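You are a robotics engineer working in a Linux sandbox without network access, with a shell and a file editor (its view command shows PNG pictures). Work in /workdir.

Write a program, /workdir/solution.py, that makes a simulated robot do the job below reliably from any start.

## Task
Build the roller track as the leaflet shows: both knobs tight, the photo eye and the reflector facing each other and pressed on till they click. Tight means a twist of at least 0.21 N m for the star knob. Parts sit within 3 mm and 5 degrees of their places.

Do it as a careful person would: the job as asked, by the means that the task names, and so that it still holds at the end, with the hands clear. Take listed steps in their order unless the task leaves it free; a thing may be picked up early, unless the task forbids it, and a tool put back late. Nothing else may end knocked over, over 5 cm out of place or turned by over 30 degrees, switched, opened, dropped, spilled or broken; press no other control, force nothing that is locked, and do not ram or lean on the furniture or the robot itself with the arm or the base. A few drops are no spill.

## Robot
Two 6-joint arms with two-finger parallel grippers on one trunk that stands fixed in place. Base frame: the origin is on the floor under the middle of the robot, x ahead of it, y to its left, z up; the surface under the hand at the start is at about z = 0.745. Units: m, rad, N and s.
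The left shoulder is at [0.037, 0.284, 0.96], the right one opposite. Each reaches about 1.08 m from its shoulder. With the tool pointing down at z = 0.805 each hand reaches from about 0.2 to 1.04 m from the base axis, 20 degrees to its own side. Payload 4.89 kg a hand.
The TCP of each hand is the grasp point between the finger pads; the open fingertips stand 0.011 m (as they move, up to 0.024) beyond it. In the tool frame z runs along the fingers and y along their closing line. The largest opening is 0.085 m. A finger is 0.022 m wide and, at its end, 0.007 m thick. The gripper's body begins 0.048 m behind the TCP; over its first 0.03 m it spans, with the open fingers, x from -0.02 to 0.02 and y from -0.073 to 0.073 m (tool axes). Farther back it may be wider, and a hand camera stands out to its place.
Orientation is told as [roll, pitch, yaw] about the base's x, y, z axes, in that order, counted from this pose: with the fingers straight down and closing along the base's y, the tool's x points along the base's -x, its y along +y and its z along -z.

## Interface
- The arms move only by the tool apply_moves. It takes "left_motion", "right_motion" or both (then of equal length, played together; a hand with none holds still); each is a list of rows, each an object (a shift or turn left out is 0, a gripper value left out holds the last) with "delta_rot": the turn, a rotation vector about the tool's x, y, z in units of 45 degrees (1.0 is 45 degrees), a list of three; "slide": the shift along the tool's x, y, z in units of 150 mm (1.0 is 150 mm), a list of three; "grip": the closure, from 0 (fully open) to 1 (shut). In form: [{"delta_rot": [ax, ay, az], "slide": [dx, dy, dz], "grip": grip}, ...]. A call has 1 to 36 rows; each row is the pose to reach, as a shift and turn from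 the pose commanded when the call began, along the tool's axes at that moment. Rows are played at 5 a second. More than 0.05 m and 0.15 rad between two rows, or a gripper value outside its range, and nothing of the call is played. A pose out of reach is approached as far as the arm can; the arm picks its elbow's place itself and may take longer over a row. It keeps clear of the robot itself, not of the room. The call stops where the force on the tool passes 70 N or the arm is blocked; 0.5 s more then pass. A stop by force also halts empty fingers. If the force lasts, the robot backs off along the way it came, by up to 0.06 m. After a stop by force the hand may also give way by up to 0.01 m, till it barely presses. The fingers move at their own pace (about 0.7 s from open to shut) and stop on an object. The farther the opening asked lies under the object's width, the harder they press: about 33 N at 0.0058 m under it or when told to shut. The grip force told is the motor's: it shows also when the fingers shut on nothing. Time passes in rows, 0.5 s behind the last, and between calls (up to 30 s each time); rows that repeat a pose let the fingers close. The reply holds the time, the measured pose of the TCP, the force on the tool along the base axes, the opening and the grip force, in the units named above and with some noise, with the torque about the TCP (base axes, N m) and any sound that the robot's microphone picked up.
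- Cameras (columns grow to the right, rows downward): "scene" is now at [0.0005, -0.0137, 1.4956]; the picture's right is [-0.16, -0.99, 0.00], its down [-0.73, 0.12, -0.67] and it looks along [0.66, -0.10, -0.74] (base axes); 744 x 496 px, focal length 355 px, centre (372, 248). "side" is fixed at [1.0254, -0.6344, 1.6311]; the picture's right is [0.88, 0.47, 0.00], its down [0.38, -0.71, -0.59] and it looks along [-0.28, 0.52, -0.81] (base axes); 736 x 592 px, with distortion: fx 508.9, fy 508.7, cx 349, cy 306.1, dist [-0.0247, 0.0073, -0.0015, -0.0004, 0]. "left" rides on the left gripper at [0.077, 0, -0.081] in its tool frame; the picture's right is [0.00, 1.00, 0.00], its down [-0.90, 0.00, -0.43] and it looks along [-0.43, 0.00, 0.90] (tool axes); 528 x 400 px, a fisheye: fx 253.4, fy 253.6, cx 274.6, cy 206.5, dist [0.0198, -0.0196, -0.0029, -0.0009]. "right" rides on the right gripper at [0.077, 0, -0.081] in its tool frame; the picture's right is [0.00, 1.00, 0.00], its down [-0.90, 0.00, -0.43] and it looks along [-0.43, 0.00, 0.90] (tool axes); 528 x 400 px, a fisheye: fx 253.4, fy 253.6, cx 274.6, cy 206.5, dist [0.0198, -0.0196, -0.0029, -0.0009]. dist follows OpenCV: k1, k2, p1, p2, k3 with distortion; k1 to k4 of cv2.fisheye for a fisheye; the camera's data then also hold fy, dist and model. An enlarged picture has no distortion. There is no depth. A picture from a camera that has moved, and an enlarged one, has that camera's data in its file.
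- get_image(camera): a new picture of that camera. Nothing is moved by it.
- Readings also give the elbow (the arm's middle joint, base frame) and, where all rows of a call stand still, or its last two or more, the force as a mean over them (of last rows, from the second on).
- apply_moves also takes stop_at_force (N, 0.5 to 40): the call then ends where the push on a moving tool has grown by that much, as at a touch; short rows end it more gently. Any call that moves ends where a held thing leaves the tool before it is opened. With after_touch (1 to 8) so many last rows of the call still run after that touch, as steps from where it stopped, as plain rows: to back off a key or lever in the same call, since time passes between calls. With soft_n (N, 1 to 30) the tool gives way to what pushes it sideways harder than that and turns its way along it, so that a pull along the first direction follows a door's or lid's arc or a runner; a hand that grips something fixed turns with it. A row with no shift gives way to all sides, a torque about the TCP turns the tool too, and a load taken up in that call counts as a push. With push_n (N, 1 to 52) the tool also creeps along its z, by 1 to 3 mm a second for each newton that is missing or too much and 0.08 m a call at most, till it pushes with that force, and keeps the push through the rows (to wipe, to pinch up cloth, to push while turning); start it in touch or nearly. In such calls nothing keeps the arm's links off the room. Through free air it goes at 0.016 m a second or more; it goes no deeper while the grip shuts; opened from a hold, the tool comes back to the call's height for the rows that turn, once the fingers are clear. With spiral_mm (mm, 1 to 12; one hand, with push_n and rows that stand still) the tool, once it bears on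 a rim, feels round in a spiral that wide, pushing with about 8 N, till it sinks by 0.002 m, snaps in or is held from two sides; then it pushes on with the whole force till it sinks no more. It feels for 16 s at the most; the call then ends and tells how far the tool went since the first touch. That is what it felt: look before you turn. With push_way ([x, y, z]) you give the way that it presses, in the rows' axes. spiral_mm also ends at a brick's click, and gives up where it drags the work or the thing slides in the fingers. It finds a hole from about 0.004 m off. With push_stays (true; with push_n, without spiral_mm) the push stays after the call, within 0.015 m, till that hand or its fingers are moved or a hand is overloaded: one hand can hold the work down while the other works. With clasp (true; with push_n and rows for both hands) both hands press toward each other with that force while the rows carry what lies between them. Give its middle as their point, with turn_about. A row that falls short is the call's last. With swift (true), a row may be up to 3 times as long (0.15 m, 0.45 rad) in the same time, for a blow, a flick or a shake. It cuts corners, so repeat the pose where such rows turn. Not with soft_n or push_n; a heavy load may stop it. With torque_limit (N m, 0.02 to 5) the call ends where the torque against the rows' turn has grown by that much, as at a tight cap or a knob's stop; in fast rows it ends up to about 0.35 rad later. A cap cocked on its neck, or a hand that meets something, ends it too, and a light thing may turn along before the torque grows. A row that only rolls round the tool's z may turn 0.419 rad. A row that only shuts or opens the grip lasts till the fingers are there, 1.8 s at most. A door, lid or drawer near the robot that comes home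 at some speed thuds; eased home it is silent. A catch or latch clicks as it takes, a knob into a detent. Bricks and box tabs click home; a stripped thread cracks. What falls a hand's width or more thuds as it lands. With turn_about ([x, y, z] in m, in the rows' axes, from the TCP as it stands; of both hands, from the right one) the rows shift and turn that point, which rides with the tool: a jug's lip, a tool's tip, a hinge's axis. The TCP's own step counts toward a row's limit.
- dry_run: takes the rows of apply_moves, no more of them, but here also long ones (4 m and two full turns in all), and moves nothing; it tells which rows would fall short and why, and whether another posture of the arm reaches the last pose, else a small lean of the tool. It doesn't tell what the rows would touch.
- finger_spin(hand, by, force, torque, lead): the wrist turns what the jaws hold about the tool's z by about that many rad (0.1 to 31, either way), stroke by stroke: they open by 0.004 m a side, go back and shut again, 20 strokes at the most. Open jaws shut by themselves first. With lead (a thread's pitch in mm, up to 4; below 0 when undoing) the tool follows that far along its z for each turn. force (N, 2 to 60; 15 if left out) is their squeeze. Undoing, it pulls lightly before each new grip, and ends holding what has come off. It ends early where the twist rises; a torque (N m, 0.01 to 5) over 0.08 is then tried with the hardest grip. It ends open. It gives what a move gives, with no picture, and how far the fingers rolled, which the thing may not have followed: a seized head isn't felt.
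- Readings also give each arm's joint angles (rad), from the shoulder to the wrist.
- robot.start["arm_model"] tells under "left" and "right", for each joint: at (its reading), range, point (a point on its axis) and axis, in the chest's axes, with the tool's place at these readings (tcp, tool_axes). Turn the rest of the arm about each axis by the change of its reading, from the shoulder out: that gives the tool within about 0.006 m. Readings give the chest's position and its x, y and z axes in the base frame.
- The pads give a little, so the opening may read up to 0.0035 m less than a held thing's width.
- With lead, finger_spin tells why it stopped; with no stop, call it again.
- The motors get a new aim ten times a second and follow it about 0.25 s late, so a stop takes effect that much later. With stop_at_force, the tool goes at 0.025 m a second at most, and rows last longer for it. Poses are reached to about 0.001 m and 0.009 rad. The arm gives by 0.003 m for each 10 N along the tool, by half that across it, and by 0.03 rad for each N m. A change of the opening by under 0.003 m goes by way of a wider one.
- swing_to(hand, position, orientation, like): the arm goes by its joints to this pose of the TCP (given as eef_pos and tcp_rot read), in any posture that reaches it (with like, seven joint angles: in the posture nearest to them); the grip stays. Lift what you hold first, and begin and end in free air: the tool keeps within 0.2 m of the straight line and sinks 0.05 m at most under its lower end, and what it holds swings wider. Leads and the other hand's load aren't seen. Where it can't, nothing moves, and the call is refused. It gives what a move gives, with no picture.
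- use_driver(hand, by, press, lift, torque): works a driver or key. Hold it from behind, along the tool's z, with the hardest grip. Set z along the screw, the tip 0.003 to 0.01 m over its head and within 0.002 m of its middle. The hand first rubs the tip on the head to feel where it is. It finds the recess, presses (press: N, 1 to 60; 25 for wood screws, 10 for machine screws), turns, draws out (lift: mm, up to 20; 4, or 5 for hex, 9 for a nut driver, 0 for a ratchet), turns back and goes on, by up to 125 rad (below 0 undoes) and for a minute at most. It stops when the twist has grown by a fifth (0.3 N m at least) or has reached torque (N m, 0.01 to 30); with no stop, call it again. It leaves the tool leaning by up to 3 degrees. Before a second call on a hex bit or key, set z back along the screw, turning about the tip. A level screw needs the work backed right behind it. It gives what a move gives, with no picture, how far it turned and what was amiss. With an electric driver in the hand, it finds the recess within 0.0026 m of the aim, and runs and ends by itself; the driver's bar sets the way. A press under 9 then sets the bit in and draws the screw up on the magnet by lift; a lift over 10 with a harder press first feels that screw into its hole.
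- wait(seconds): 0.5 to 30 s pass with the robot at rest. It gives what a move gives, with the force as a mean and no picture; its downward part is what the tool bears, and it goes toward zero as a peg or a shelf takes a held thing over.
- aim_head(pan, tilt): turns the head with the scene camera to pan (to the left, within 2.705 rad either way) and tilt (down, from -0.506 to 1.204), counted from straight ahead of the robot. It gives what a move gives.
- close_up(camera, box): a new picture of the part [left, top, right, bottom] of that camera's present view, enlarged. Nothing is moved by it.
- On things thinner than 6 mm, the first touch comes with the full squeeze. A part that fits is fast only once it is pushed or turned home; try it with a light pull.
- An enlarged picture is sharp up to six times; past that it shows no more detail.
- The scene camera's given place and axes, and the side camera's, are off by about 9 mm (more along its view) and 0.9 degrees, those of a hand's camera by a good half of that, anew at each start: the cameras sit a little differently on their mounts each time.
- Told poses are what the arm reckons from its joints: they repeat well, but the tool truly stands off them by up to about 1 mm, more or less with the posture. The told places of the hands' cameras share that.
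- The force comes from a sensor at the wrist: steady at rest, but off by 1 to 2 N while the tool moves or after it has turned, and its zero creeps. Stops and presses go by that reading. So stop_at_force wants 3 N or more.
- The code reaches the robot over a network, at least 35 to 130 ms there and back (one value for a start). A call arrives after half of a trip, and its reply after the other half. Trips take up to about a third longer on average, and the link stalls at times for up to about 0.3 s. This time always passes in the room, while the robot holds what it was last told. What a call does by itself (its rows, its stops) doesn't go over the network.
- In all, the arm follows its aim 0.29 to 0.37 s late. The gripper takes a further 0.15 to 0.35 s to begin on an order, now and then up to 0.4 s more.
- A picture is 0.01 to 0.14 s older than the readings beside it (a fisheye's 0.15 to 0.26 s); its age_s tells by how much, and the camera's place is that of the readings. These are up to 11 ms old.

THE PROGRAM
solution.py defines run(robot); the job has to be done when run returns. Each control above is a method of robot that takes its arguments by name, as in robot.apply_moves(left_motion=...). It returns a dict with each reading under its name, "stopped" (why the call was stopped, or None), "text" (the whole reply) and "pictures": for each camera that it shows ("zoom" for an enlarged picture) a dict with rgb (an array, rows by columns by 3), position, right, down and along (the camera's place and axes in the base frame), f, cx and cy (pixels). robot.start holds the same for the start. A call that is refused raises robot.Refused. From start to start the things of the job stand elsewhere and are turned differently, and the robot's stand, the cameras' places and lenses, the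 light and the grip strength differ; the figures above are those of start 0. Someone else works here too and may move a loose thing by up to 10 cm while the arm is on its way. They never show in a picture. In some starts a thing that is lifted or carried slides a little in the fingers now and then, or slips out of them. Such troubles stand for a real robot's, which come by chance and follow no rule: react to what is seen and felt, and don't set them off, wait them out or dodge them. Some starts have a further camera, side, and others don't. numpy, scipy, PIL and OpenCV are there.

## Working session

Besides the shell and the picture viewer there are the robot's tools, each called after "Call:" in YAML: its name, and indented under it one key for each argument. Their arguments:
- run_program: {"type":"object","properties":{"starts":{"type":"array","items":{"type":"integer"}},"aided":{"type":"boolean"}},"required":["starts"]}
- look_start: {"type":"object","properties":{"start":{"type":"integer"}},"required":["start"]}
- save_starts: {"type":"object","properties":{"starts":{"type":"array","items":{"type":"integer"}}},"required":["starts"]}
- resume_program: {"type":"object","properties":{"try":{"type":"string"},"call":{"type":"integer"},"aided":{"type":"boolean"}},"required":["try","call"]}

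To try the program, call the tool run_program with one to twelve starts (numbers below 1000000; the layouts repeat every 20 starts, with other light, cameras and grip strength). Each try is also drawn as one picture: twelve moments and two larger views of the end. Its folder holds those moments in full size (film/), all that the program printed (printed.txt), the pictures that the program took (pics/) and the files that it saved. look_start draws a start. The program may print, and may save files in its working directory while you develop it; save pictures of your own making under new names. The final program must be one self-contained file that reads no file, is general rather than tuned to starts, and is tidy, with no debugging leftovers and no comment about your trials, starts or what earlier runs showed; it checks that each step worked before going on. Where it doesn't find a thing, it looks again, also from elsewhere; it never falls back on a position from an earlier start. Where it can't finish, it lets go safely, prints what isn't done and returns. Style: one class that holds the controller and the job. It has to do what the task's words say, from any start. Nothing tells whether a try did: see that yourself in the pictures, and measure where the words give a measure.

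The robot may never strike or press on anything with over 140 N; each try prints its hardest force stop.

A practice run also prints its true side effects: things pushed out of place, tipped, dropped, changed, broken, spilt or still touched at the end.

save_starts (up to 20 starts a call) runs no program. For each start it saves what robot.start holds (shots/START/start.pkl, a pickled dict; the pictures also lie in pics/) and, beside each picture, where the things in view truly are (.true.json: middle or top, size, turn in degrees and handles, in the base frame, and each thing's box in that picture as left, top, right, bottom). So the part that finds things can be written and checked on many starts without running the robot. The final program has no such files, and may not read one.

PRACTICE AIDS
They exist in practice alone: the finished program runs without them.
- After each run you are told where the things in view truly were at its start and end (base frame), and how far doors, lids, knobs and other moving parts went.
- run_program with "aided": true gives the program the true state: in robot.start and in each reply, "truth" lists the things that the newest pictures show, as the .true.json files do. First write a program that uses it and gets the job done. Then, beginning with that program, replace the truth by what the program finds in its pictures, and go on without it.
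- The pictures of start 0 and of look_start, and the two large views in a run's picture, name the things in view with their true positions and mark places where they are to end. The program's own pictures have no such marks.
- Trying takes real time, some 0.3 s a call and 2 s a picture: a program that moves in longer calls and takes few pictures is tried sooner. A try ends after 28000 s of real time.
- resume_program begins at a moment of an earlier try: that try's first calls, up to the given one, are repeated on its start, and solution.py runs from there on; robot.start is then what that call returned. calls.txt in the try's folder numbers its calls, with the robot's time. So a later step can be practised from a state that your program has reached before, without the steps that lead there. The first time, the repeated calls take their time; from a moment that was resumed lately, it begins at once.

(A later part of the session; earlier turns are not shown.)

```bash
cd /workdir && cat src/40_vision.py src/60_job.py
```

```text
    # ------------------------------------------------------------------ pictures

    def look(self, box):
        return self.make_view(self.hand, self.robot.close_up(camera=self.hand, box=box)["pictures"]["zoom"])

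    def make_view(self, hand, picture):
        axes = Rotation.from_matrix(np.array([picture["right"], picture["down"], picture["along"]]).T).as_matrix()
        tool = self.pose(self.reading[hand + "_eef_pos"])
        tool[:3, :3] = axes @ self.told_mount[:3, :3].T
        rgb = np.asarray(picture["rgb"], np.float32)
        return Record(hand=hand, tool=tool, f=picture["f"], centre=np.array([picture["cx"], picture["cy"]]) - 0.5,
                      size=np.array(rgb.shape[1::-1]), tone=cv2.GaussianBlur(rgb, (0, 0), 0.7), ridges=None,
                      colours=self.colour_maps(hand, rgb), fingers=self.gripper(self.reading[hand + "_opening"]))

    def colour_maps(self, hand, rgb):
        """How well each pixel suits each colour, judged against the table's own tint and brightness."""
        def ramp(value, low, high):
            return np.clip((value - low) / (high - low), 0, 1).astype(np.float32)

        logs = np.log(cv2.GaussianBlur(rgb, (0, 0), 0.9) + 6)
        tint, level = logs[..., (0, 2)] - logs[..., 1:2], logs.mean(-1)
        table, sample = self.table_tint[hand], tint[::3, ::3][level[::3, ::3] > 4]
        for reach in (0.1, 0.08, 0.06, 0.05):
            near = np.linalg.norm(sample - table, axis=1) < reach
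            if near.sum() > 1500:
                table = sample[near].mean(0)
        self.table_tint[hand] = 0.7 * self.table_tint[hand] + 0.3 * table
        red, blue = np.moveaxis(tint - table - (0.19, -0.12), -1, 0)
        strength, hue = np.hypot(red, blue), np.degrees(np.arctan2(blue, red))

        def coloured(middle, width, least):
            off = np.abs((hue - middle + 180) % 360 - 180)
            return ramp(off, width + 5, width - 5) * ramp(strength, 0.75 * least, 1.25 * least)

        maps = {"blue": coloured(132, 22, 0.45), "green": coloured(210, 28, 0.4), "yellow": coloured(275, 16, 0.6),
                "orange": coloured(307, 16, 0.55), "red": coloured(355, 28, 0.4), "brass": coloured(285, 30, 0.3)}
        maps["table"] = coloured(150, 35, 0.125) * (1 - maps["blue"])
        weight = cv2.resize(maps["table"] * (level > 3.8), None, fx=0.125, fy=0.125, interpolation=cv2.INTER_AREA)
        small = cv2.resize(level * maps["table"] * (level > 3.8), weight.shape[::-1], interpolation=cv2.INTER_AREA)
        usual = (small.sum() + 4.9) / (weight.sum() + 1)
        around = (cv2.GaussianBlur(small, (0, 0), 2.5) + 0.02 * usual) / (cv2.GaussianBlur(weight, (0, 0), 2.5) + 0.02)
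        level -= cv2.resize(around.astype(np.float32), level.shape[::-1])
        grey = ramp(strength, 0.17, 0.09)
        maps["light"] = grey * ramp(level, -0.25, -0.05)
        maps["dark"] = grey * ramp(level, -0.05, -0.25)
        maps["black"] = ramp(strength, 0.3, 0.2) * ramp(level, -0.5, -0.8)
        maps["table"] *= ramp(level, -1.3, -0.9)
        return maps

    def camera(self, view):
        return view.tool @ self.mount[view.hand]

    def project(self, view, points, camera=None):
        seen = self.carry(np.linalg.inv(self.camera(view) if camera is None else camera), points)
        return seen[..., :2] / np.maximum(seen[..., 2:], 0.01) * view.f + view.centre

    def in_sight(self, view, points, blockers=()):
        """Which points are in the picture and hidden by neither the hand nor the blockers (solids, pose)."""
        pixels = self.project(view, points)
        free = np.all((pixels > 4) & (pixels < view.size - 5), axis=1)
        for solids, pose in [(view.fingers, view.tool), *blockers]:
            back = np.linalg.inv(pose)
            eye, ends = (back @ self.camera(view))[:3, 3], self.carry(back, points)
            for solid in solids:
                outside = solid.planes[:, :3] @ eye + solid.planes[:, 3] + 0.05 * MM
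                if outside.max() > 0:
                    rate = (ends - eye) @ solid.planes[:, :3].T + 1e-12
                    enter = np.where(rate < 0, -outside / rate, 0).max(1)
                    free &= enter > np.where(rate > 0, -outside / rate, 1).min(1).clip(max=1)
        return free

    def features(self, view, shape, pose, blockers):
        """The model's edge points and upward skin points that the view can show."""
        blockers = [(shape.solids, pose), *blockers]
        eye = (np.linalg.inv(pose) @ self.camera(view))[:3, 3]
        facing = np.einsum("nkj,nj->nk", shape.edges[:, 2:], eye - shape.edges[:, 0]) > 0
        bend = np.einsum("nj,nj->n", shape.edges[:, 2], shape.edges[:, 3])
        edges = shape.edges[np.where((bend > 0.8) & (bend < 0.999), facing[:, 0] != facing[:, 1], facing.any(1))]
        edges = edges[self.in_sight(view, self.carry(pose, edges[:, 0]), blockers)]
        rays = eye - shape.skin[:, 0]
        shown = np.einsum("nj,nj->n", shape.skin[:, 1], rays) > 0.35 * np.linalg.norm(rays, axis=1)
        shown &= shape.skin[:, 1] @ pose[2, :3] > (0.3 if "light" in shape.colours else -0.3)
        shown &= self.in_sight(view, self.carry(pose, shape.skin[:, 0]), blockers)
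        return Record(view=view, points=edges[:, 0], along=edges[:, 1], skin=shape.skin[shown, 0],
                      colours=shape.colours[shown])

    def edge_normals(self, seen, pose):
        pixels = self.project(seen.view, self.carry(pose, seen.points))
        along = self.project(seen.view, self.carry(pose, seen.points + seen.along * 1e-4)) - pixels
        return pixels, along[:, ::-1] * (-1, 1) / (np.linalg.norm(along, axis=1, keepdims=True) + 1e-12)

    @staticmethod
    def ridge_maps(view):
        """For eight directions, how clearly an edge across that direction runs through each pixel."""
        if view.ridges is None:
            roots = np.sqrt(view.tone + 10)
            dx, dy = cv2.Sobel(roots, -1, 1, 0, scale=1 / 8), cv2.Sobel(roots, -1, 0, 1, scale=1 / 8)
            view.ridges = []
            for angle in np.arange(8) * np.pi / 8:
                across = np.linalg.norm(dx * np.cos(angle) + dy * np.sin(angle), axis=2)
                along = np.linalg.norm(dy * np.cos(angle) - dx * np.sin(angle), axis=2)
                clear = np.maximum(across - along - 0.03, 0).astype(np.float32)
                view.ridges.append(clear / (clear + 0.25))
        return view.ridges

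    def match_edges(self, seen, pose, reach):
        """Where the picture shows an edge within reach (pixels) of each model edge point."""
        pixels, normals = self.edge_normals(seen, pose)
        steps = np.arange(-reach - 1, reach + 1.1, 0.5)
        grid = (pixels[:, None] + steps[:, None] * normals[:, None]).astype(np.float32)
        profile = cv2.remap(seen.view.tone, grid[..., 0], grid[..., 1], cv2.INTER_CUBIC, borderMode=cv2.BORDER_REPLICATE)
        slope, steps = np.linalg.norm(profile[:, 2:] - profile[:, :-2], axis=2), steps[2:-2]
        left, middle, right = slope[:, :-2], slope[:, 1:-1], slope[:, 2:]
        merit = np.where((middle >= left) & (middle > right), middle * np.exp(-(steps / reach) ** 2), 0)
        best = np.arange(len(pixels)), merit.argmax(1)
        finer = 0.25 * (left[best] - right[best]) / np.minimum(left[best] - 2 * middle[best] + right[best], -1e-6)
        weight = np.where(merit[best] > 0, np.clip((middle[best] - 3) / 12, 0, 1), 0)
        return pixels + (steps[best[1]] + finer.clip(-0.25, 0.25))[:, None] * normals, normals, weight

    def rate(self, seen, pose, trials, blur):
        """How well each trial pose near a pose suits the picture: its edges and its colours, both from 0 to 1."""
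        view = seen.view

        def cells(points):
            pixels = np.rint(self.project(view, self.carry(trials, points))).astype(int)
            return pixels[..., 1].clip(0, view.size[1] - 1), pixels[..., 0].clip(0, view.size[0] - 1)

        ridges = self.ridge_maps(view)
        if blur >= 1:
            disc = cv2.getStructuringElement(cv2.MORPH_ELLIPSE, (2 * int(blur) + 1,) * 2)
            ridges = [cv2.GaussianBlur(cv2.dilate(ridge, disc), (0, 0), blur / 2) for ridge in ridges]
        normals = self.edge_normals(seen, pose)[1]
        direction = np.rint(np.arctan2(normals[:, 1], normals[:, 0]) * 8 / np.pi).astype(int) % 8
        stride = 1 + len(trials) * len(direction) // 400000
        edge = np.array(ridges)[(direction[::stride], *cells(seen.points[::stride]))].mean(1)
        shares = [view.colours[colour][cells(seen.skin[seen.colours == colour])] for colour in set(seen.colours)]
        return edge, np.hstack(shares).mean(1) if shares else np.zeros(len(trials))

    def fit(self, view, shape, guess, spread, blockers=(), axes=None):
        """The model's pose in a view, within a spread (three shifts in mm, three turns in degrees, along the
        base's or the given axes) of a guess, with how well its edges and colours suit; None if out of sight."""
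        spread = np.r_[np.multiply(spread[:3], MM), np.radians(spread[3:])]
        frame = self.pose(self.carry(guess, shape.middle)[0])
        frame[:3, :3] = np.eye(3) if axes is None else axes[:3, :3]
        rest = np.linalg.inv(frame) @ guess

        def moved(step):
            return frame @ self.pose(step[..., :3] * spread[:3], step[..., 3:] * spread[3:]) @ rest

        def refine(step):
            seen = self.features(view, shape, moved(step), blockers)
            if len(seen.points) < 12:
                return None
            for reach in (3, 2, 2, 1.5):
                found, normals, weight = self.match_edges(seen, moved(step), reach)
                for _ in range(3):
                    nearby = moved(step + np.vstack([np.zeros(6), 1e-3 * np.eye(6)]))
                    off = ((self.project(view, self.carry(nearby, seen.points)) - found) * normals).sum(-1)
                    slope = (off[1:] - off[0]) / 1e-3
                    trust = slope * weight / (1 + (off[0] * 2.4 / reach) ** 2) ** 2 * min(2, 400 / len(weight))
                    firmness = trust @ slope.T + 4 * np.eye(6)
                    step = step - np.linalg.solve(firmness, trust @ off[0] + 4 * step)
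            pose = moved(step)
            edge, colour = self.rate(seen, pose, pose[None], 0)
            merit = np.mean(weight / (1 + (off[0] / 0.7) ** 2)) + 0.5 * edge[0] + 0.2 * colour[0] - 0.01 * step @ step
            return Record(pose=pose, edge=edge[0], colour=colour[0], merit=merit, seen=seen, step=step, firmness=firmness)

        def best_of(results):
            return max(filter(None, results), key=lambda result: result.merit, default=None)

        random, steps, width = np.random.default_rng(0), np.zeros((1, 6)), np.ones(6)
        for _ in range(5):
            seen = self.features(view, shape, moved(steps[0]), blockers)
            if len(seen.points) < 12:
                return None
            nearby = self.project(view, self.carry(moved(steps[0] + np.vstack([np.zeros(6), np.eye(6)])), seen.points))
            sweep = np.linalg.norm(nearby[1:] - nearby[0], axis=-1).mean(1)
            trials = steps[random.integers(len(steps), size=1500)] + random.uniform(-1, 1, (1500, 6)) * width
            steps, blur = np.vstack([steps, trials]).clip(-1.2, 1.2), (sweep * width).max() / 7
            edge, colour = self.rate(seen, moved(steps[0]), moved(steps), blur)
            steps = steps[np.argsort(-(edge + 0.5 * colour - 0.01 * (steps ** 2).sum(1)))[:30]]
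            width = np.minimum(width, 3.2 * blur / (sweep + 1e-9))
            if blur < 1:
                break
        distinct = [steps[0]]
        for step in steps[1:]:
            if min(np.abs((step - other) * sweep).max() for other in distinct) > 2.5:
                distinct.append(step)
        best = best_of(map(refine, distinct[:3] + [np.zeros(6)]))
        if best is None:
            return None
        sizes, ways = np.linalg.eigh(best.firmness / np.outer(sweep + 1, sweep + 1))
        weakest = ways[:, np.argmax(np.abs(ways).T @ sweep / sizes ** 0.5)] / (sweep + 1)
        return best_of([best] + [refine(best.step + shift * weakest) for shift in (-7, 7)])

    # ------------------------------------------------------------------ the job

    def calibrate(self):
        """Finds how the working hand's camera sits on its mount, from views of the bed."""
        hand, shape, views = self.hand, self.shapes["bed"], []
        for shift, height, yaw in ((0.1, 1.02, 0), (-0.1, 1.02, 0), (0, 0.95, 1.5), (0, 0.95, -1.5)):
            goal = self.down(*self.bed[:2, 3] + (0.03 * np.cos(yaw), shift + 0.03 * np.sin(yaw)), height, yaw)
            while not self.reaches(hand, goal):
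                goal[:2, 3] += 0.02 * ((0.4, 0.2 * SIDE[hand]) - goal[:2, 3])
            self.travel(goal, opening=0.085)
            views.append(self.look(FAR_BOX))
        for spread in ((14, 14, 8, 1.5, 1.5, 3), (3, 3, 3, 0.7, 0.7, 1)):
            fits = [self.fit(view, shape, self.bed, spread) for view in views]
            fits = [fit for fit in fits if fit and fit.edge > 0.3]
            if len(fits) < 3:
                raise RuntimeError("the bed is not where it was seen")

            def unpack(values):
                return (self.told_mount @ self.pose(values[:3] * 0.004, values[3:6] * 0.008),
                        self.bed @ self.at(values[6] * 30, values[7] * 30, 0, values[8] * 0.1))

            def misfit(values):
                mount, bed = unpack(values)
                parts = [values]
                for fit in fits:
                    view, points = fit.seen.view, fit.seen.points[::len(fit.seen.points) // 12]
                    parts.append((self.project(view, self.carry(bed, points), view.tool @ mount)
                                  - self.project(view, self.carry(fit.pose, points))).ravel())
                return np.concatenate(parts)

            self.mount[hand], self.bed = unpack(least_squares(misfit, np.zeros(9), loss="soft_l1").x)

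    def steps(self):
        """What the leaflet shows, in its order: each part's kind and its place on the bed."""
        sides, quarter = (-POST_Y, POST_Y), np.pi / 2
        return ([("frame", self.at(0, y, BED_TOP)) for y in sides]
                + [("roller", self.at(x, 0, BED_TOP + 28, quarter)) for x in NOTCHES[:5]]
                + [("stop", self.at(NOTCHES[5], 0, BED_TOP, quarter))]
                + [("rail", self.at(0, y, FRAME_TOP)) for y in sides]
                + [("knob", self.at(POST_X, y, RAIL_TOP)) for y in sides]
                + [("eye", self.at(-POST_X, -POST_Y, RAIL_TOP, quarter)),
                   ("reflector", self.at(-POST_X, POST_Y, RAIL_TOP, -quarter))])

    def level(self, pose):
        """A pose without its tilt."""
        return self.pose(pose[:3, 3], (0, 0, np.arctan2(pose[1, 0], pose[0, 0])))

    def turns(self, kind):
        """The turns about its z that leave a part looking the same."""
        count = {"knob": 12, "eye": 1, "reflector": 1}.get(kind, 2)
        return [self.at(yaw=2 * np.pi * k / count) for k in range(count)]

    def grasps(self, thing):
        """The ways to grip a part from above, each with the tool's pose in the part's frame and a cost."""
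        width, heights, shifts = GRIPS[thing.kind]
        count = 12 if thing.kind == "knob" else 2
        grasps = []
        for spare, spare_cost in ((14, 0), (8, 0.15), (5, 0.35)):
            tips = self.fingertip(width * MM) / MM
            options = list(product(range(count), enumerate(heights), shifts))
            poses = np.array([self.at(yaw=2 * np.pi * k / count) @ self.at(-shift, 0, height + tips) @ DOWN
                              for k, (_, height), shift in options])
            gaps = self.clearance(self.carry(self.level(thing.pose) @ poses, self.hand_points((width + spare) * MM)),
                                  self.obstacles(thing))
            grasps += [Record(pose=pose, opening=(width + spare) * MM,
                              cost=spare_cost + 0.2 * rank + 0.012 * abs(shift - shifts[0]) + self.crowding(gap))
                       for pose, (_, (rank, _), shift), gap in zip(poses, options, gaps)]
        return grasps

    @staticmethod
    def crowding(gap):
        return np.exp(-gap / 0.003) if gap > 0 else 1 - gap / 0.002

    def plan(self, kind, place, things, hands=SIDE):
        """The best choice of part, hand, grasp and turn at its place; without a turn where one hand can't do both."""
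        plans = []
        for thing in things:
            for hand, grasp in product(hands, self.grasps(thing)):
                tool = self.level(thing.pose) @ grasp.pose
                if self.reaches(hand, tool) and self.reaches(hand, self.raised(tool, 0.1)):
                    cost = grasp.cost + 0.1 * (hand != self.hand)
                    plans.append(Record(thing=thing, hand=hand, grasp=grasp, turn=None, cost=cost + 1.5))
                    for turn in self.turns(kind)[::3 if kind == "knob" else 1]:
                        tool = self.bed @ place @ turn @ grasp.pose
                        if self.reaches(hand, tool) and self.reaches(hand, self.raised(tool, 0.09)):
                            facing = tool[:3, 0] @ self.bed[:3, 0] if kind in ("frame", "rail") else 0
                            plans.append(Record(thing=thing, hand=hand, grasp=grasp, turn=turn, cost=cost - 0.25 * facing))
        return min(plans, key=lambda plan: plan.cost, default=None)

    def pick(self, plan, place):
        thing, kind = plan.thing, plan.thing.kind
        shape, long = self.shapes[kind], kind in ("frame", "rail")
        self.use(plan.hand)
        self.travel(self.raised(self.level(thing.pose) @ plan.grasp.pose, 0.14 if long else 0.08), plan.grasp.opening)
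        view = self.look(FAR_BOX if long else CLOSE_BOX)
        tilt = 8 if kind == "roller" else 0.5
        fit = self.fit(view, shape, thing.pose, (9, 9, 3, 0.5, tilt, 3 if long else 15), self.obstacles(thing), thing.pose)
        if not fit or fit.edge < 0.3:
            raise RuntimeError("the part is not where it was seen")
        thing.pose = fit.pose
        tool = self.level(thing.pose) @ plan.grasp.pose
        self.move(self.raised(tool, 0.035))
        if not self.feel(tool, 8, 4 * MM):
            raise RuntimeError("the fingers met something")
        self.grip(0)
        if abs(self.reading[self.hand + "_opening"] / MM - GRIPS[kind][0] + 1.5) > 4:
            raise RuntimeError("the part is not in the fingers")
        self.loose = [other for other in self.loose if other is not thing]
        self.held = Record(kind=kind, pose=np.linalg.inv(self.tool(self.hand)) @ thing.pose)
        self.move(self.raised(tool, 0.03))

    def look_at_held(self, view):
        held = self.held
        fit = self.fit(view, self.shapes[held.kind], view.tool @ held.pose, (8, 1.5, 6, 1, 8, 1), (), view.tool)
        if not fit or fit.edge < 0.3:
            raise RuntimeError("the part is not in the fingers")
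        held.pose = np.linalg.inv(view.tool) @ fit.pose
        return fit.pose

    def look_at_bed(self, view, blockers):
        fit = self.fit(view, self.track(), self.bed, (4, 4, 2, 0.3, 0.3, 1.5), blockers)
        if not fit or fit.edge < 0.3:
            raise RuntimeError("the bed is not where it was seen")
        self.bed = fit.pose

    def insert(self, place):
        """Lowers the held part into its place; tells whether it went all the way."""
        kind = self.held.kind
        entry, vantage = DROPS[kind]
        over = self.at(y=-place[1, 3] / MM if kind in ("frame", "rail") else 0, z=vantage) @ place
        self.travel(self.bed @ over @ np.linalg.inv(self.held.pose))
        view = self.look(LONG_BOX if kind in ("frame", "rail") else NEAR_BOX)
        self.look_at_bed(view, [(self.shapes[kind].solids, self.look_at_held(view))])
        goal = self.bed @ place @ np.linalg.inv(self.held.pose)

        def above(height):
            return self.raised(goal, height * MM)

        self.move(above(entry + 8))
        self.feel(above(entry + 2), 6, 2 * MM)
        if entry > 20 and self.feel(above(entry - 14), 4, 2 * MM):
            any(self.feel(above(5), 10, 4 * MM) for _ in range(4))
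        if not self.reading["stopped"]:
            self.feel(above(-3), 5, 1.5 * MM)
        return (self.tool(self.hand)[2, 3] - goal[2, 3]) / MM

    def release(self):
        self.grip(self.reading[self.hand + "_opening"] + 8 * MM)
        self.held = None

    def check(self, kind, place):
        self.move(self.raised(self.aim[self.hand], 0.07))
        view = self.look(FAR_BOX)
        self.look_at_bed(view, [(self.shapes[kind].solids, self.bed @ place)])
        fit = self.fit(view, self.shapes[kind], self.bed @ place, (4, 4, 4, 1, 2, 3), self.obstacles(), self.bed @ place)
        self.built.append((kind, place))
```

```bash
cd /workdir && cat dev/trace.py dev/aided.py dev/exp1.py dev/build.py dev/shots.py dev/off.py dev/data.py; ls runs
```

```text
# ---------------------------------------------------------------- dev wrapper (not in the final file)
import pickle as _pk, time as _tm, re as _re, traceback as _tb
_OUT = None
def _say(*a):
    print(*a, file=_OUT, flush=True)
def _f(v, n=1): return '(' + ' '.join('%.*f' % (n, x) for x in np.ravel(v)) + ')'
def _p6(T): return _f(T[:3, 3] * 1000) + _f(np.degrees(Rotation.from_matrix(T[:3, :3]).as_rotvec()), 2)
class _Proxy:
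    def __init__(s, robot):
        s.r = robot; s.start = robot.start; s.Refused = robot.Refused; s.log = []; s.t = None; s.truth = robot.start.get('truth')
    def __getattr__(s, name):
        def call(**kw):
            try: r = getattr(s.r, name)(**kw)
            except s.Refused as e:
                s.log.append((name, kw, str(e))); _say('#%d REFUSED' % len(s.log), name, e); raise
            q = dict(r); q['pictures'] = {k: {a: b for a, b in p.items() if a != 'rgb'} for k, p in (r.get('pictures') or {}).items()}
            s.log.append((name, kw, q))
            if r.get('truth'): s.truth = r['truth']
            h = s.t.hand
            if h and h + '_eef_pos' in r:
                opts = {k: v for k, v in kw.items() if 'motion' not in k and k != 'hand'}
                extra = [l for l in r['text'].split('\n') if not _re.match(r'(left|right)[_ ]|chest|head|time_s', l)]
                p = np.array(r[h + '_eef_pos']) * 1000 - (0, 0, 745)
                _say('  #%d' % len(s.log), h[0], '' if name == 'apply_moves' else name, opts or '', _f(p), 'F' + _f(r[h + '_force']), 'T' + _f(r[h + '_wrist_torque'], 2),
                     'o%.1f g%.0f' % (r[h + '_opening'] * 1000, r[h + '_grip_force']), ' | '.join(extra)[:520])
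            return r
        return call
class _Dev(RollerTrack):
    shots = []
    def fit(s, view, shape, guess, spread, *a, **k):
        r = RollerTrack.fit(s, view, shape, guess, spread, *a, **k)
        name = ([n for n, v in s.shapes.items() if v is shape] + ['track'])[0]
        if r is None: _say('    fit', name, None)
        else:
            _say('    fit', name, 'd' + _p6(np.linalg.inv(guess) @ r.pose), 'e%.2f c%.2f n%d' % (r.edge, r.colour, len(r.seen.points)))
            s.shots.append((len(s.robot.log), name, s.project(view, s.carry(r.pose, r.seen.points)).astype(np.float32), r.edge, r.colour))
        return r
def _traced(name):
    def method(s, *a, **k):
        _say('>', name, *[x if isinstance(x, (str, int, float)) else getattr(x, 'kind', '') for x in a], 't=%.0f' % s.reading['time_s'])
        try: return getattr(super(_Dev, s), name)(*a, **k)
        except Exception as e:
            _say('!', name, repr(e)); raise
    return method
for _n in ('survey', 'calibrate', 'pick', 'insert', 'set_down', 'tighten', 'press_on', 'check', 'inspect', 'stand_up', 'hand_over', 'recover'):
    if hasattr(RollerTrack, _n): setattr(_Dev, _n, _traced(_n))
_MAIN = _Dev
#EXTRA#
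def run(robot):
    global _OUT
    _OUT = open('dev.txt', 'w'); p = _Proxy(robot); t = _MAIN(p); p.t = t; t0 = _tm.time(); c0 = _tm.process_time()
    try: t.run()
    except Exception:
        _say(_tb.format_exc()); print('CRASH', _tb.format_exc()[-300:])
    _say('real %.0f s cpu %.0f s calls %d' % (_tm.time() - t0, _tm.process_time() - c0, len(p.log)))
    st = dict(robot.start); st['pictures'] = {}
    _pk.dump((st, p.log, t.shots), open('log.pkl', 'wb'))
_KIND={'track bed':'bed','side frame':'frame','guide rail':'rail','conveyor roller':'roller','end stop':'stop','star knob':'knob','photo eye':'eye','reflector':'reflector','roller cradle':'cradle'}
class _Aided(_MAIN):
    def truepose(t,th):
        k=_KIND[th['name']]; yaw=np.radians(th['yaw']); c=np.array(th['centre'])
        if k in('roller','stop','eye'): yaw+=np.pi/2
        if k=='reflector': yaw-=np.pi/2
        T=t.pose([c[0],c[1],c[2] if k=='roller' else TABLE],(0,0,yaw))
        return T@t.at({'eye':-2.5,'reflector':-1.5}.get(k,0))
    def survey(s):
        s.loose=[]
        for th in s.robot.start['truth']:
            if th['name']=='track bed': s.bed=s.truepose(th)
            elif th['name'] in _KIND: s.loose.append(Record(kind=_KIND[th['name']],pose=s.truepose(th)))
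_MAIN=_Aided
class _Exp(_MAIN):
    def refresh(s,thing):
        s.held=None; s.move(s.raised(s.aim[s.hand],1.02-s.aim[s.hand][2,3]),opening=.085); s.look(FAR_BOX)
        c=[s.truepose(th) for th in s.robot.truth if _KIND.get(th['name'])==thing.kind]
        c=[p for p in c if p[2,3]<.77 and all(np.linalg.norm(p[:2,3]-o.pose[:2,3])>.008 for o in s.loose if o is not thing)]
        thing.pose=min(c,key=lambda p:np.linalg.norm(p[:2,3]-thing.pose[:2,3])); _say('refreshed',_p6(thing.pose))
    def run(s):
        s.survey(); s.use('right')
        for h in ('left','right'):
            s.use(h); s.calibrate(); _say('mount',_p6(np.linalg.inv(s.told_mount)@s.mount[h]),'bed',_p6(s.bed))
        for kind,place in s.steps():
            for k in range(3):
                plan=s.plan(kind,place,[t for t in s.loose if t.kind==kind])
                if plan is None or plan.turn is None: break
                _say('plan',kind,plan.hand,_p6(plan.thing.pose),_p6(plan.grasp.pose),plan.grasp.opening,plan.cost,plan.turn is None)
                try: s.pick(plan,place); break
                except RuntimeError: s.refresh(plan.thing)
            if not s.held: _say('SKIP',kind); continue
            place=place@plan.turn
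            if kind in ('roller','knob'): s.held.pose=np.linalg.inv(plan.grasp.pose)
            for k in range(3):
                left=s.insert(place); _say('LEFT',kind,round(left,1),'held',_p6(np.linalg.inv(plan.grasp.pose@s.held.pose)))
                if left<3 or kind in('knob','eye','reflector'): break
                s.move(s.raised(s.aim[s.hand],(DROPS[kind][1]-left)*MM))
            if kind=='knob':
                s.look(NEAR_BOX)
                for k in range(3):
                    s.reading=s.robot.finger_spin(hand=s.hand,by=25,force=15,torque=0.3,lead=1.0); s.aim[s.hand]=s.tool(s.hand); s.look(NEAR_BOX)
                s.held=None
            else:
                if kind in('eye','reflector'):
                    for k in range(8):
                        s.play([s.raised(s.aim[s.hand],-MM*j) for j in (.5,1,1,1)])
                    s.look(NEAR_BOX)
                s.release()
            s.check(kind,place)
        s.park()
_MAIN=_Exp
"""build.py final | dev [extra.py ...]"""
import sys,glob
src=''.join(open(f).read() for f in sorted(glob.glob('/workdir/src/*.py')))
if sys.argv[1]!='final':
    src+=open('/workdir/dev/trace.py').read().replace('#EXTRA#',''.join(open('/workdir/dev/'+f).read() for f in sys.argv[2:]))
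compile(src,'solution.py','exec'); open('/workdir/solution.py','w').write(src); print(len(src.split('\n')),'lines')
"""shots.py run_dir first_call last_call [names] -> /tmp/m.png of fit overlays"""
import sys,pickle,glob,cv2,numpy as np
sys.path.insert(0,'/workdir/dev'); from mont import mont
def load(run):
    st,log,shots=pickle.load(open(run+'/log.pkl','rb'))
    files=sorted(glob.glob(run+'/pics/*_zoom.png'),key=lambda f:int(f.split('/')[-1].split('_')[0]))
    calls=[i+1 for i,l in enumerate(log) if l[0]=='close_up']
    return st,log,shots,dict(zip(calls,files))
if __name__=='__main__':
    run=glob.glob('/workdir/runs/'+sys.argv[1]+'*')[0]; st,log,shots,pic=load(run)
    want=[c for c in pic if any((int(a.split('-')[0])<=c<=int(a.split('-')[-1])) for a in sys.argv[2].split(','))]
    size=int(sys.argv[3]) if len(sys.argv)>3 else 528; ims=[]
    for c in want:
        im=cv2.resize(cv2.imread(pic[c])[...,::-1].copy(),(size,size),interpolation=cv2.INTER_CUBIC if size>528 else cv2.INTER_AREA); k=size/528
        for j,s in enumerate([s for s in shots if s[0]==c][:16]):
            if len(sys.argv)>4: break
            for u in (s[2]+.5)*k-.5: cv2.circle(im,(int(u[0]*16),int(u[1]*16)),10,[(255,0,0),(255,255,0),(255,0,255)][j%3],-1,cv2.LINE_AA,4)
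        ims.append(im)
    mont(ims,min(len(ims),1600//size),'/tmp/m.png',labels=want)
"""offline helpers"""
import sys,glob,pickle,time,os
sys.path.insert(0,'/workdir/dev')
import numpy as np, cv2
from mont import mont
np.set_printoptions(suppress=True,precision=2,linewidth=200)
src=''.join(open(f).read() for f in sorted(glob.glob('/workdir/src/*.py')))
exec(compile(src,'/tmp/all.py','exec')); open('/tmp/all.py','w').write(src)
_shapes=None
def blank():
    global _shapes
    t=RollerTrack.__new__(RollerTrack)
    a=CAMERA_TILT; M=t.pose(CAMERA_PLACE); M[:3,:3]=np.array([[0,1,0],[-np.cos(a),0,-np.sin(a)],[-np.sin(a),0,np.cos(a)]]).T
    t.told_mount=M; t.mount={h:M.copy() for h in SIDE}; t.table_tint={h:np.array([-.22,.11]) for h in SIDE}
    _shapes=_shapes or t.make_shapes(); t.shapes=_shapes
    return t
def mk(t,l):
    t.reading=l[4]; v=t.make_view(l[1],l[3]['pictures']['zoom']); v.tag=l[0]; return v
def draw(t,v,fits,crop=None,size=400,fingers=False):
    im=v.tone.clip(0,255).astype(np.uint8)
    P=[t.project(v,t.carry(f.pose,f.seen.points)) for f in fits if f]
    lo,hi=np.zeros(2),v.size.astype(float)
    if crop and P:
        A=np.vstack(P); c=(A.min(0)+A.max(0))/2; r=(A.max(0)-A.min(0)).max()/2*crop; lo,hi=c-r,c+r
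    k=size/(hi-lo).max(); im=cv2.warpAffine(im,np.array([[k,0,-lo[0]*k],[0,k,-lo[1]*k]]),(size,size),flags=cv2.INTER_CUBIC)
    for p in P:
        for u in (p-lo)*k: cv2.circle(im,(int(u[0]*16),int(u[1]*16)),8,(255,0,0),-1,cv2.LINE_AA,4)
    if fingers:
        for s in v.fingers[:1]+v.fingers[3:]:
            h=cv2.convexHull(((t.project(v,t.carry(v.tool,s.corners))-lo)*k).clip(-5000,5000).astype(np.int32)); cv2.polylines(im,[h],True,(255,255,0),1)
    return im
KIND={'track bed':'bed','side frame':'frame','guide rail':'rail','conveyor roller':'roller','end stop':'stop','star knob':'knob','photo eye':'eye','reflector':'reflector','roller cradle':'cradle'}
def truepose(t,th):
    k=KIND[th['name']]; yaw=np.radians(th['yaw']); c=np.array(th['centre'])
    if k in('roller','stop','eye'): yaw+=np.pi/2
    if k=='reflector': yaw-=np.pi/2
    T=t.pose([c[0],c[1],c[2] if k=='roller' else TABLE],(0,0,yaw))
    if k=='eye': T=T@t.at(-2.5)
    if k=='reflector': T=T@t.at(-1.5)
    return T
from shots import load
class Replay:
    """views of a dev run, by call number"""
    def __init__(s,run):
        s.dir=glob.glob('/workdir/runs/'+run+'*')[0]; s.start,s.log,s.shots,s.pic=load(s.dir)
    def reading(s,c):
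        for l in s.log[:c][::-1]:
            if isinstance(l[2],dict) and 'left_eef_pos' in l[2]: return l[2]
        return s.start
    def view(s,t,c):
        t.reading=s.reading(c); p=dict(s.log[c-1][2]['pictures']['zoom']); p['rgb']=cv2.imread(s.pic[c])[...,::-1]
        return t.make_view(s.log[c-1][1]['camera'],p)
def f(v,n=1): return '(' + ' '.join('%.*f' % (n, x) for x in np.ravel(v)) + ')'
def p6(T): return f(T[:3, 3] * 1000) + f(np.degrees(Rotation.from_matrix(T[:3, :3]).as_rotvec()), 2)
def recal(t,hand,views):
    it=iter(views); t.hand=hand; t.travel=lambda *a,**k:None; t.look=lambda b:next(it); t.calibrate(); del t.travel,t.look
import glob,pickle,re
def logs():
    for f in sorted(glob.glob('/workdir/runs/00[78]_start*/log.pkl'),key=lambda f:int(re.findall(r'start(\d+)',f)[0])):
        T,L=pickle.load(open(f,'rb')); yield int(re.findall(r'start(\d+)',f)[0]),T,L
002_start0
003_start0
004_start0
005_start0
006_start0
007_start1
007_start2
008_start10
008_start11
008_start13
008_start14
008_start17
008_start3
008_start4
008_start5
008_start6
008_start9
009_start0
010_start0
011_start0
011_start1
011_start2
011_start3
012_start0
012_start3
012_start4
012_start5
```

```bash
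cd /workdir && grep -n "plan knob" runs/012_start0/dev.txt | head -1; awk '/plan knob/{c++} c==2' runs/012_start0/dev.txt | cut -c1-700
```

```text
290:plan knob right (757.0 12.0 745.0)(0.00 0.00 167.00) (0.0 0.0 27.8)(0.00 180.00 0.00) 0.045 0.0012726338013398079 False
plan knob right (861.0 -156.0 745.0)(0.00 0.00 152.00) (0.0 0.0 27.8)(0.00 180.00 0.00) 0.045 0.0012726338013398079 False
> pick   t=673
  #226 r   (842.6 -158.0 168.6) F(3.5 -2.9 -3.4) T(0.41 0.63 -0.10) o45.2 g0 
  #227 r   (861.0 -155.7 108.0) F(3.1 -3.6 -3.9) T(0.53 0.59 -0.10) o45.2 g0 
    fit knob d(1.3 0.2 -0.8)(0.03 0.02 0.21) e0.70 c0.73 n137
  #229 r   (860.1 -155.7 61.7) F(3.2 -3.4 -4.0) T(0.49 0.58 -0.10) o45.2 g0 
  #230 r  {'stop_at_force': 8} (860.0 -155.8 27.1) F(0.0 -0.3 0.9) T(0.05 -0.01 0.00) o45.2 g0 
  #231 r   (860.0 -155.8 27.1) F(0.2 -0.5 0.7) T(0.08 0.02 0.00) o31.9 g33 
  #232 r   (859.6 -155.7 57.1) F(0.5 0.4 0.2) T(-0.06 0.06 -0.01) o31.9 g33 
> insert  t=693
  #233 r   (715.7 -167.9 142.7) F(-1.7 2.3 2.8) T(-0.32 -0.35 0.08) o31.9 g32 
  #234 r   (676.8 -171.2 142.5) F(-3.1 3.3 3.2) T(-0.48 -0.59 0.10) o31.9 g32 
    fit knob d(-0.0 0.5 0.5)(0.23 0.94 -0.03) e0.69 c0.90 n134
    fit track d(0.2 0.1 0.4)(-0.00 0.01 0.00) e0.70 c0.88 n1112
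  #236 r   (676.2 -170.8 112.1) F(-2.9 3.7 3.4) T(-0.51 -0.56 0.12) o31.9 g33 
  #237 r  {'stop_at_force': 6} (676.4 -170.9 106.2) F(-0.3 -0.6 -0.4) T(0.08 -0.02 0.01) o31.9 g33 
  #238 r  {'stop_at_force': 5} (676.1 -171.4 102.9) F(-0.5 -0.2 0.1) T(0.00 -0.05 0.00) o31.9 g32 stopped in row 4 (right hand): the force on the tool changed by as much as was asked; the commanded pose now lies on the row's line, as far along as the tool got
LEFT knob 5.5 held (0.0 -0.5 -0.5)(-0.23 -0.94 0.03)
  #240 r finger_spin {'by': 25, 'force': 15, 'torque': 0.3, 'lead': 1.0} (676.3 -171.1 101.4) F(-0.9 0.8 0.4) T(-0.12 -0.16 0.01) o48.1 g0 fingers rolled: 16.755 | strokes: 6
  #242 r finger_spin {'by': 25, 'force': 15, 'torque': 0.3, 'lead': 1.0} (676.5 -171.1 100.1) F(-0.6 1.4 1.0) T(-0.20 -0.14 0.02) o48.1 g0 fingers rolled: 15.708 | strokes: 6
  #244 r finger_spin {'by': 25, 'force': 15, 'torque': 0.3, 'lead': 1.0} (675.8 -171.2 99.6) F(0.5 -0.3 -0.4) T(0.05 0.07 -0.02) o47.7 g0 fingers rolled: 5.341 | strokes: 4 | stopped: the twist at the wrist rose to the torque asked for
> check knob  t=877
  #246 r   (675.8 -171.3 169.3) F(-0.1 -0.7 -0.2) T(0.10 -0.01 -0.03) o47.7 g0 
    fit track d(-0.1 -0.2 -0.2)(0.00 -0.06 0.06) e0.64 c0.89 n1801
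    fit knob d(0.6 -0.1 -1.7)(-0.08 0.25 0.29) e0.65 c0.85 n134
plan eye right (845.2 -43.5 745.0)(0.00 0.00 94.00) (0.0 0.0 33.9)(0.00 180.00 0.00) 0.036000000000000004 0.0012726338013398079 False
> pick   t=879
  #248 r   (845.4 -43.2 113.7) F(2.8 -2.5 -2.6) T(0.38 0.50 -0.10) o35.5 g0 
    fit eye d(1.3 0.4 -3.7)(-0.07 -0.17 0.14) e0.72 c0.86 n212
  #250 r   (844.8 -42.5 64.9) F(2.4 -2.7 -3.3) T(0.38 0.45 -0.10) o35.5 g0 
  #251 r  {'stop_at_force': 8} (845.0 -42.2 30.4) F(0.1 0.6 0.5) T(-0.08 0.00 0.00) o35.5 g0 
  #252 r   (845.0 -42.3 29.6) F(0.3 0.5 0.7) T(-0.06 0.03 0.01) o22.0 g32 
  #253 r   (844.9 -42.5 60.1) F(0.6 0.2 0.3) T(-0.02 0.09 -0.01) o22.0 g33 
> insert  t=895
  #254 r   (543.3 65.3 157.6) F(-1.0 1.5 1.4) T(-0.21 -0.22 0.05) o22.0 g33 
    fit eye d(1.0 0.1 0.3)(0.44 2.35 0.43) e0.73 c0.98 n147
    fit track d(-0.0 0.4 -0.2)(0.14 0.06 -0.08) e0.62 c0.98 n986
  #256 r   (541.5 65.2 126.9) F(-1.5 1.8 2.1) T(-0.26 -0.27 0.05) o22.0 g33 
  #257 r  {'stop_at_force': 6} (540.5 65.2 120.2) F(0.3 0.1 -0.2) T(-0.03 0.05 -0.01) o22.0 g33 
  #258 r  {'stop_at_force': 5} (542.2 65.3 111.6) F(2.1 -0.5 0.6) T(0.11 -0.19 0.01) o22.0 g32 stopped in row 10 (right hand): the force on the tool changed by as much as was asked; the commanded pose now lies on the row's line, as far along as the tool got
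LEFT eye 8.8 held (-1.2 -0.4 -1.0)(-0.26 -2.00 -0.48)
  #259 r   (542.2 65.5 111.6) F(2.5 -0.1 1.6) T(0.08 -0.20 0.02) o22.0 g32 
  #260 r   (542.3 65.2 111.4) F(3.6 1.3 1.7) T(0.13 -0.12 0.01) o22.0 g33 
  #261 r   (542.5 65.7 110.2) F(3.9 1.1 1.9) T(0.06 -0.15 0.02) o22.0 g33 
  #262 r   (542.4 65.5 109.1) F(5.5 2.0 1.8) T(0.10 -0.23 0.00) o22.0 g33 
  #263 r   (542.5 65.5 108.0) F(5.1 1.6 1.0) T(0.17 -0.24 0.01) o22.0 g33 
  #264 r   (542.6 65.5 106.7) F(3.4 2.5 1.2) T(0.11 -0.16 0.02) o22.0 g34 
  #265 r   (542.4 65.6 106.1) F(5.0 1.6 1.5) T(0.14 -0.23 0.01) o22.0 g33 
  #266 r   (542.8 65.4 105.0) F(3.1 2.6 0.7) T(0.09 -0.16 0.01) o22.0 g33 
  #268 r   (542.9 65.5 104.8) F(-0.3 -0.1 -0.1) T(0.03 -0.04 0.01) o30.0 g0 
> check eye  t=922
  #269 r   (540.7 65.1 173.9) F(0.2 -1.0 -0.8) T(0.15 0.01 0.00) o30.0 g0 
    fit track d(0.1 0.2 -0.0)(0.01 -0.04 0.03) e0.65 c0.96 n1648
    fit eye d(0.0 0.6 2.0)(-0.01 -0.36 2.23) e0.76 c0.94 n208
plan reflector left (841.5 75.3 745.0)(0.00 0.00 -12.00) (0.0 0.0 33.9)(0.00 180.00 0.00) 0.036000000000000004 0.10127263380133981 False
> pick   t=923
  #271 r   (407.7 -735.3 402.3) F(-0.9 0.4 0.7) T(-0.05 -0.16 0.02) o30.0 g0 
  #272 r   (400.9 -780.0 405.1) F(-0.7 0.5 0.3) T(-0.07 -0.14 0.03) o30.0 g0 
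  #273 l   (807.1 117.4 402.4) F(-0.3 -0.1 -0.4) T(0.03 -0.04 0.02) o35.5 g0 
! pick RuntimeError('a move fell short')
  #274 l   (807.4 117.9 275.7) F(0.4 0.4 -1.2) T(-0.06 0.06 0.02) o85.1 g0 
refreshed (841.5 75.3 745.0)(0.00 0.00 -12.00)
plan reflector left (841.5 75.3 745.0)(0.00 0.00 -12.00) (0.0 0.0 33.9)(0.00 180.00 0.00) 0.036000000000000004 0.0012726338013398079 False
> pick   t=943
  #276 l   (842.4 75.1 114.4) F(0.0 0.2 0.0) T(-0.03 -0.01 0.01) o36.5 g0 
    fit reflector d(0.5 -1.0 -1.7)(-0.08 -0.58 0.48) e0.82 c0.99 n196
  #278 l   (842.6 74.0 67.5) F(-0.1 -0.2 -0.6) T(0.03 -0.01 0.02) o36.5 g0 
  #279 l  {'stop_at_force': 8} (842.3 73.9 33.0) F(-0.4 -0.1 -0.5) T(0.01 -0.06 0.00) o36.5 g0 
  #280 l   (842.3 73.9 33.1) F(0.5 -0.3 -0.1) T(0.02 0.05 -0.01) o22.0 g33 
  #281 l   (842.2 74.0 62.9) F(0.3 -0.1 -0.5) T(0.03 0.03 -0.02) o22.0 g33 
> insert  t=956
  #282 l   (632.9 82.0 159.1) F(-0.3 0.1 -3.0) T(0.07 -0.14 -0.01) o22.0 g32 
  #283 l   (632.9 82.1 159.0) F(-0.3 0.4 -2.6) T(0.03 -0.13 -0.01) o22.0 g33 
    fit reflector d(1.0 -0.2 0.6)(0.04 -0.50 0.20) e0.76 c0.38 n174
    fit track d(-0.1 -0.8 0.2)(0.09 0.14 0.20) e0.67 c0.79 n1038
  #285 l   (632.0 81.5 128.4) F(-0.5 -0.1 -2.5) T(0.10 -0.15 0.00) o22.0 g33 
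  #286 l  {'stop_at_force': 6} (631.9 81.3 122.2) F(0.4 0.2 -0.1) T(-0.04 0.07 0.02) o22.0 g32 
  #287 l  {'stop_at_force': 5} (632.3 81.2 103.2) F(-0.6 -0.1 0.3) T(0.04 0.15 0.01) o22.0 g34 heard: snap | stopped in row 16 (left hand): the force on the tool changed by as much as was asked; the commanded pose now lies on the row's line, as far along as the tool got
LEFT reflector -1.2 held (-0.4 -0.1 0.3)(0.10 0.97 -0.08)
  #288 l   (632.1 81.3 103.3) F(0.3 -0.7 0.4) T(0.09 0.20 -0.01) o22.0 g33 
  #289 l   (632.1 81.3 103.3) F(-1.1 -0.3 5.1) T(0.12 0.14 0.02) o22.0 g33 
  #290 l   (632.0 81.3 103.3) F(-1.3 -0.1 7.7) T(0.12 0.17 0.00) o22.0 g33 
  #291 l   (632.0 81.3 103.3) F(-1.3 0.0 7.1) T(0.08 0.11 0.02) o22.0 g33 
  #292 l   (632.0 81.3 103.2) F(-2.4 0.9 9.4) T(0.01 0.09 -0.04) o22.0 g32 
  #293 l   (632.0 81.3 103.2) F(-3.4 0.7 11.5) T(0.11 -0.01 -0.05) o22.0 g33 
  #294 l   (632.0 81.3 103.2) F(-4.3 1.5 13.3) T(0.04 -0.06 -0.07) o22.0 g33 
  #295 l   (632.0 81.3 103.1) F(-4.8 1.6 15.8) T(0.04 -0.07 -0.07) o22.0 g32 
  #297 l   (631.9 81.3 103.2) F(-1.4 -0.5 0.1) T(0.05 -0.21 0.00) o30.0 g0 
> check reflector  t=988
  #298 l   (631.7 81.2 165.9) F(-0.9 -0.2 -0.1) T(0.03 -0.14 0.00) o30.0 g0 
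    fit track d(-0.3 -0.0 0.2)(0.07 0.08 -0.41) e0.70 c0.70 n1590
    fit reflector d(0.0 -0.4 -0.7)(0.07 0.87 0.00) e0.87 c0.97 n159
  #300 l   (446.5 643.1 391.8) F(0.4 -0.5 1.5) T(-0.01 0.13 -0.04) o30.0 g0 
  #301 l   (401.8 780.2 405.4) F(-0.1 -0.9 3.3) T(0.03 0.07 -0.02) o30.0 g0 
  #302 l   (400.9 780.3 405.6) F(0.0 -1.1 2.9) T(0.04 0.08 -0.03) o30.0 g0 
real 1279 s cpu 31 s calls 302
```

```bash
cd /workdir && awk '/plan eye/{c++} c==1' runs/012_start3/dev.txt | cut -c1-300
```

```text
plan eye right (657.3 130.9 745.0)(0.00 0.00 122.00) (0.0 0.0 33.9)(0.00 180.00 0.00) 0.036000000000000004 0.0012726338013398079 False
> pick   t=860
  #232 r   (653.8 124.4 170.2) F(7.9 -1.5 -5.5) T(0.24 1.13 0.05) o36.0 g0 
  #233 r   (656.4 130.9 113.8) F(8.2 -0.3 -6.1) T(0.07 1.17 0.05) o36.0 g0 
    fit eye d(1.6 0.4 -3.8)(0.09 0.01 0.05) e0.80 c0.51 n212
  #235 r   (655.3 131.8 65.0) F(8.4 -1.6 -5.5) T(0.27 1.19 0.06) o36.0 g0 
  #236 r  {'stop_at_force': 8} (655.5 131.8 30.1) F(0.5 0.3 0.5) T(-0.06 0.09 0.02) o36.0 g0 
  #237 r   (655.6 131.8 29.2) F(0.5 0.1 -0.3) T(-0.04 0.08 0.01) o0.0 g23 
! pick RuntimeError('the part is not in the fingers')
  #238 r   (655.7 132.3 274.7) F(0.2 -0.4 -0.6) T(0.06 0.05 -0.04) o85.3 g0 
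refreshed (662.7 58.1 745.0)(0.00 0.00 132.00)
```

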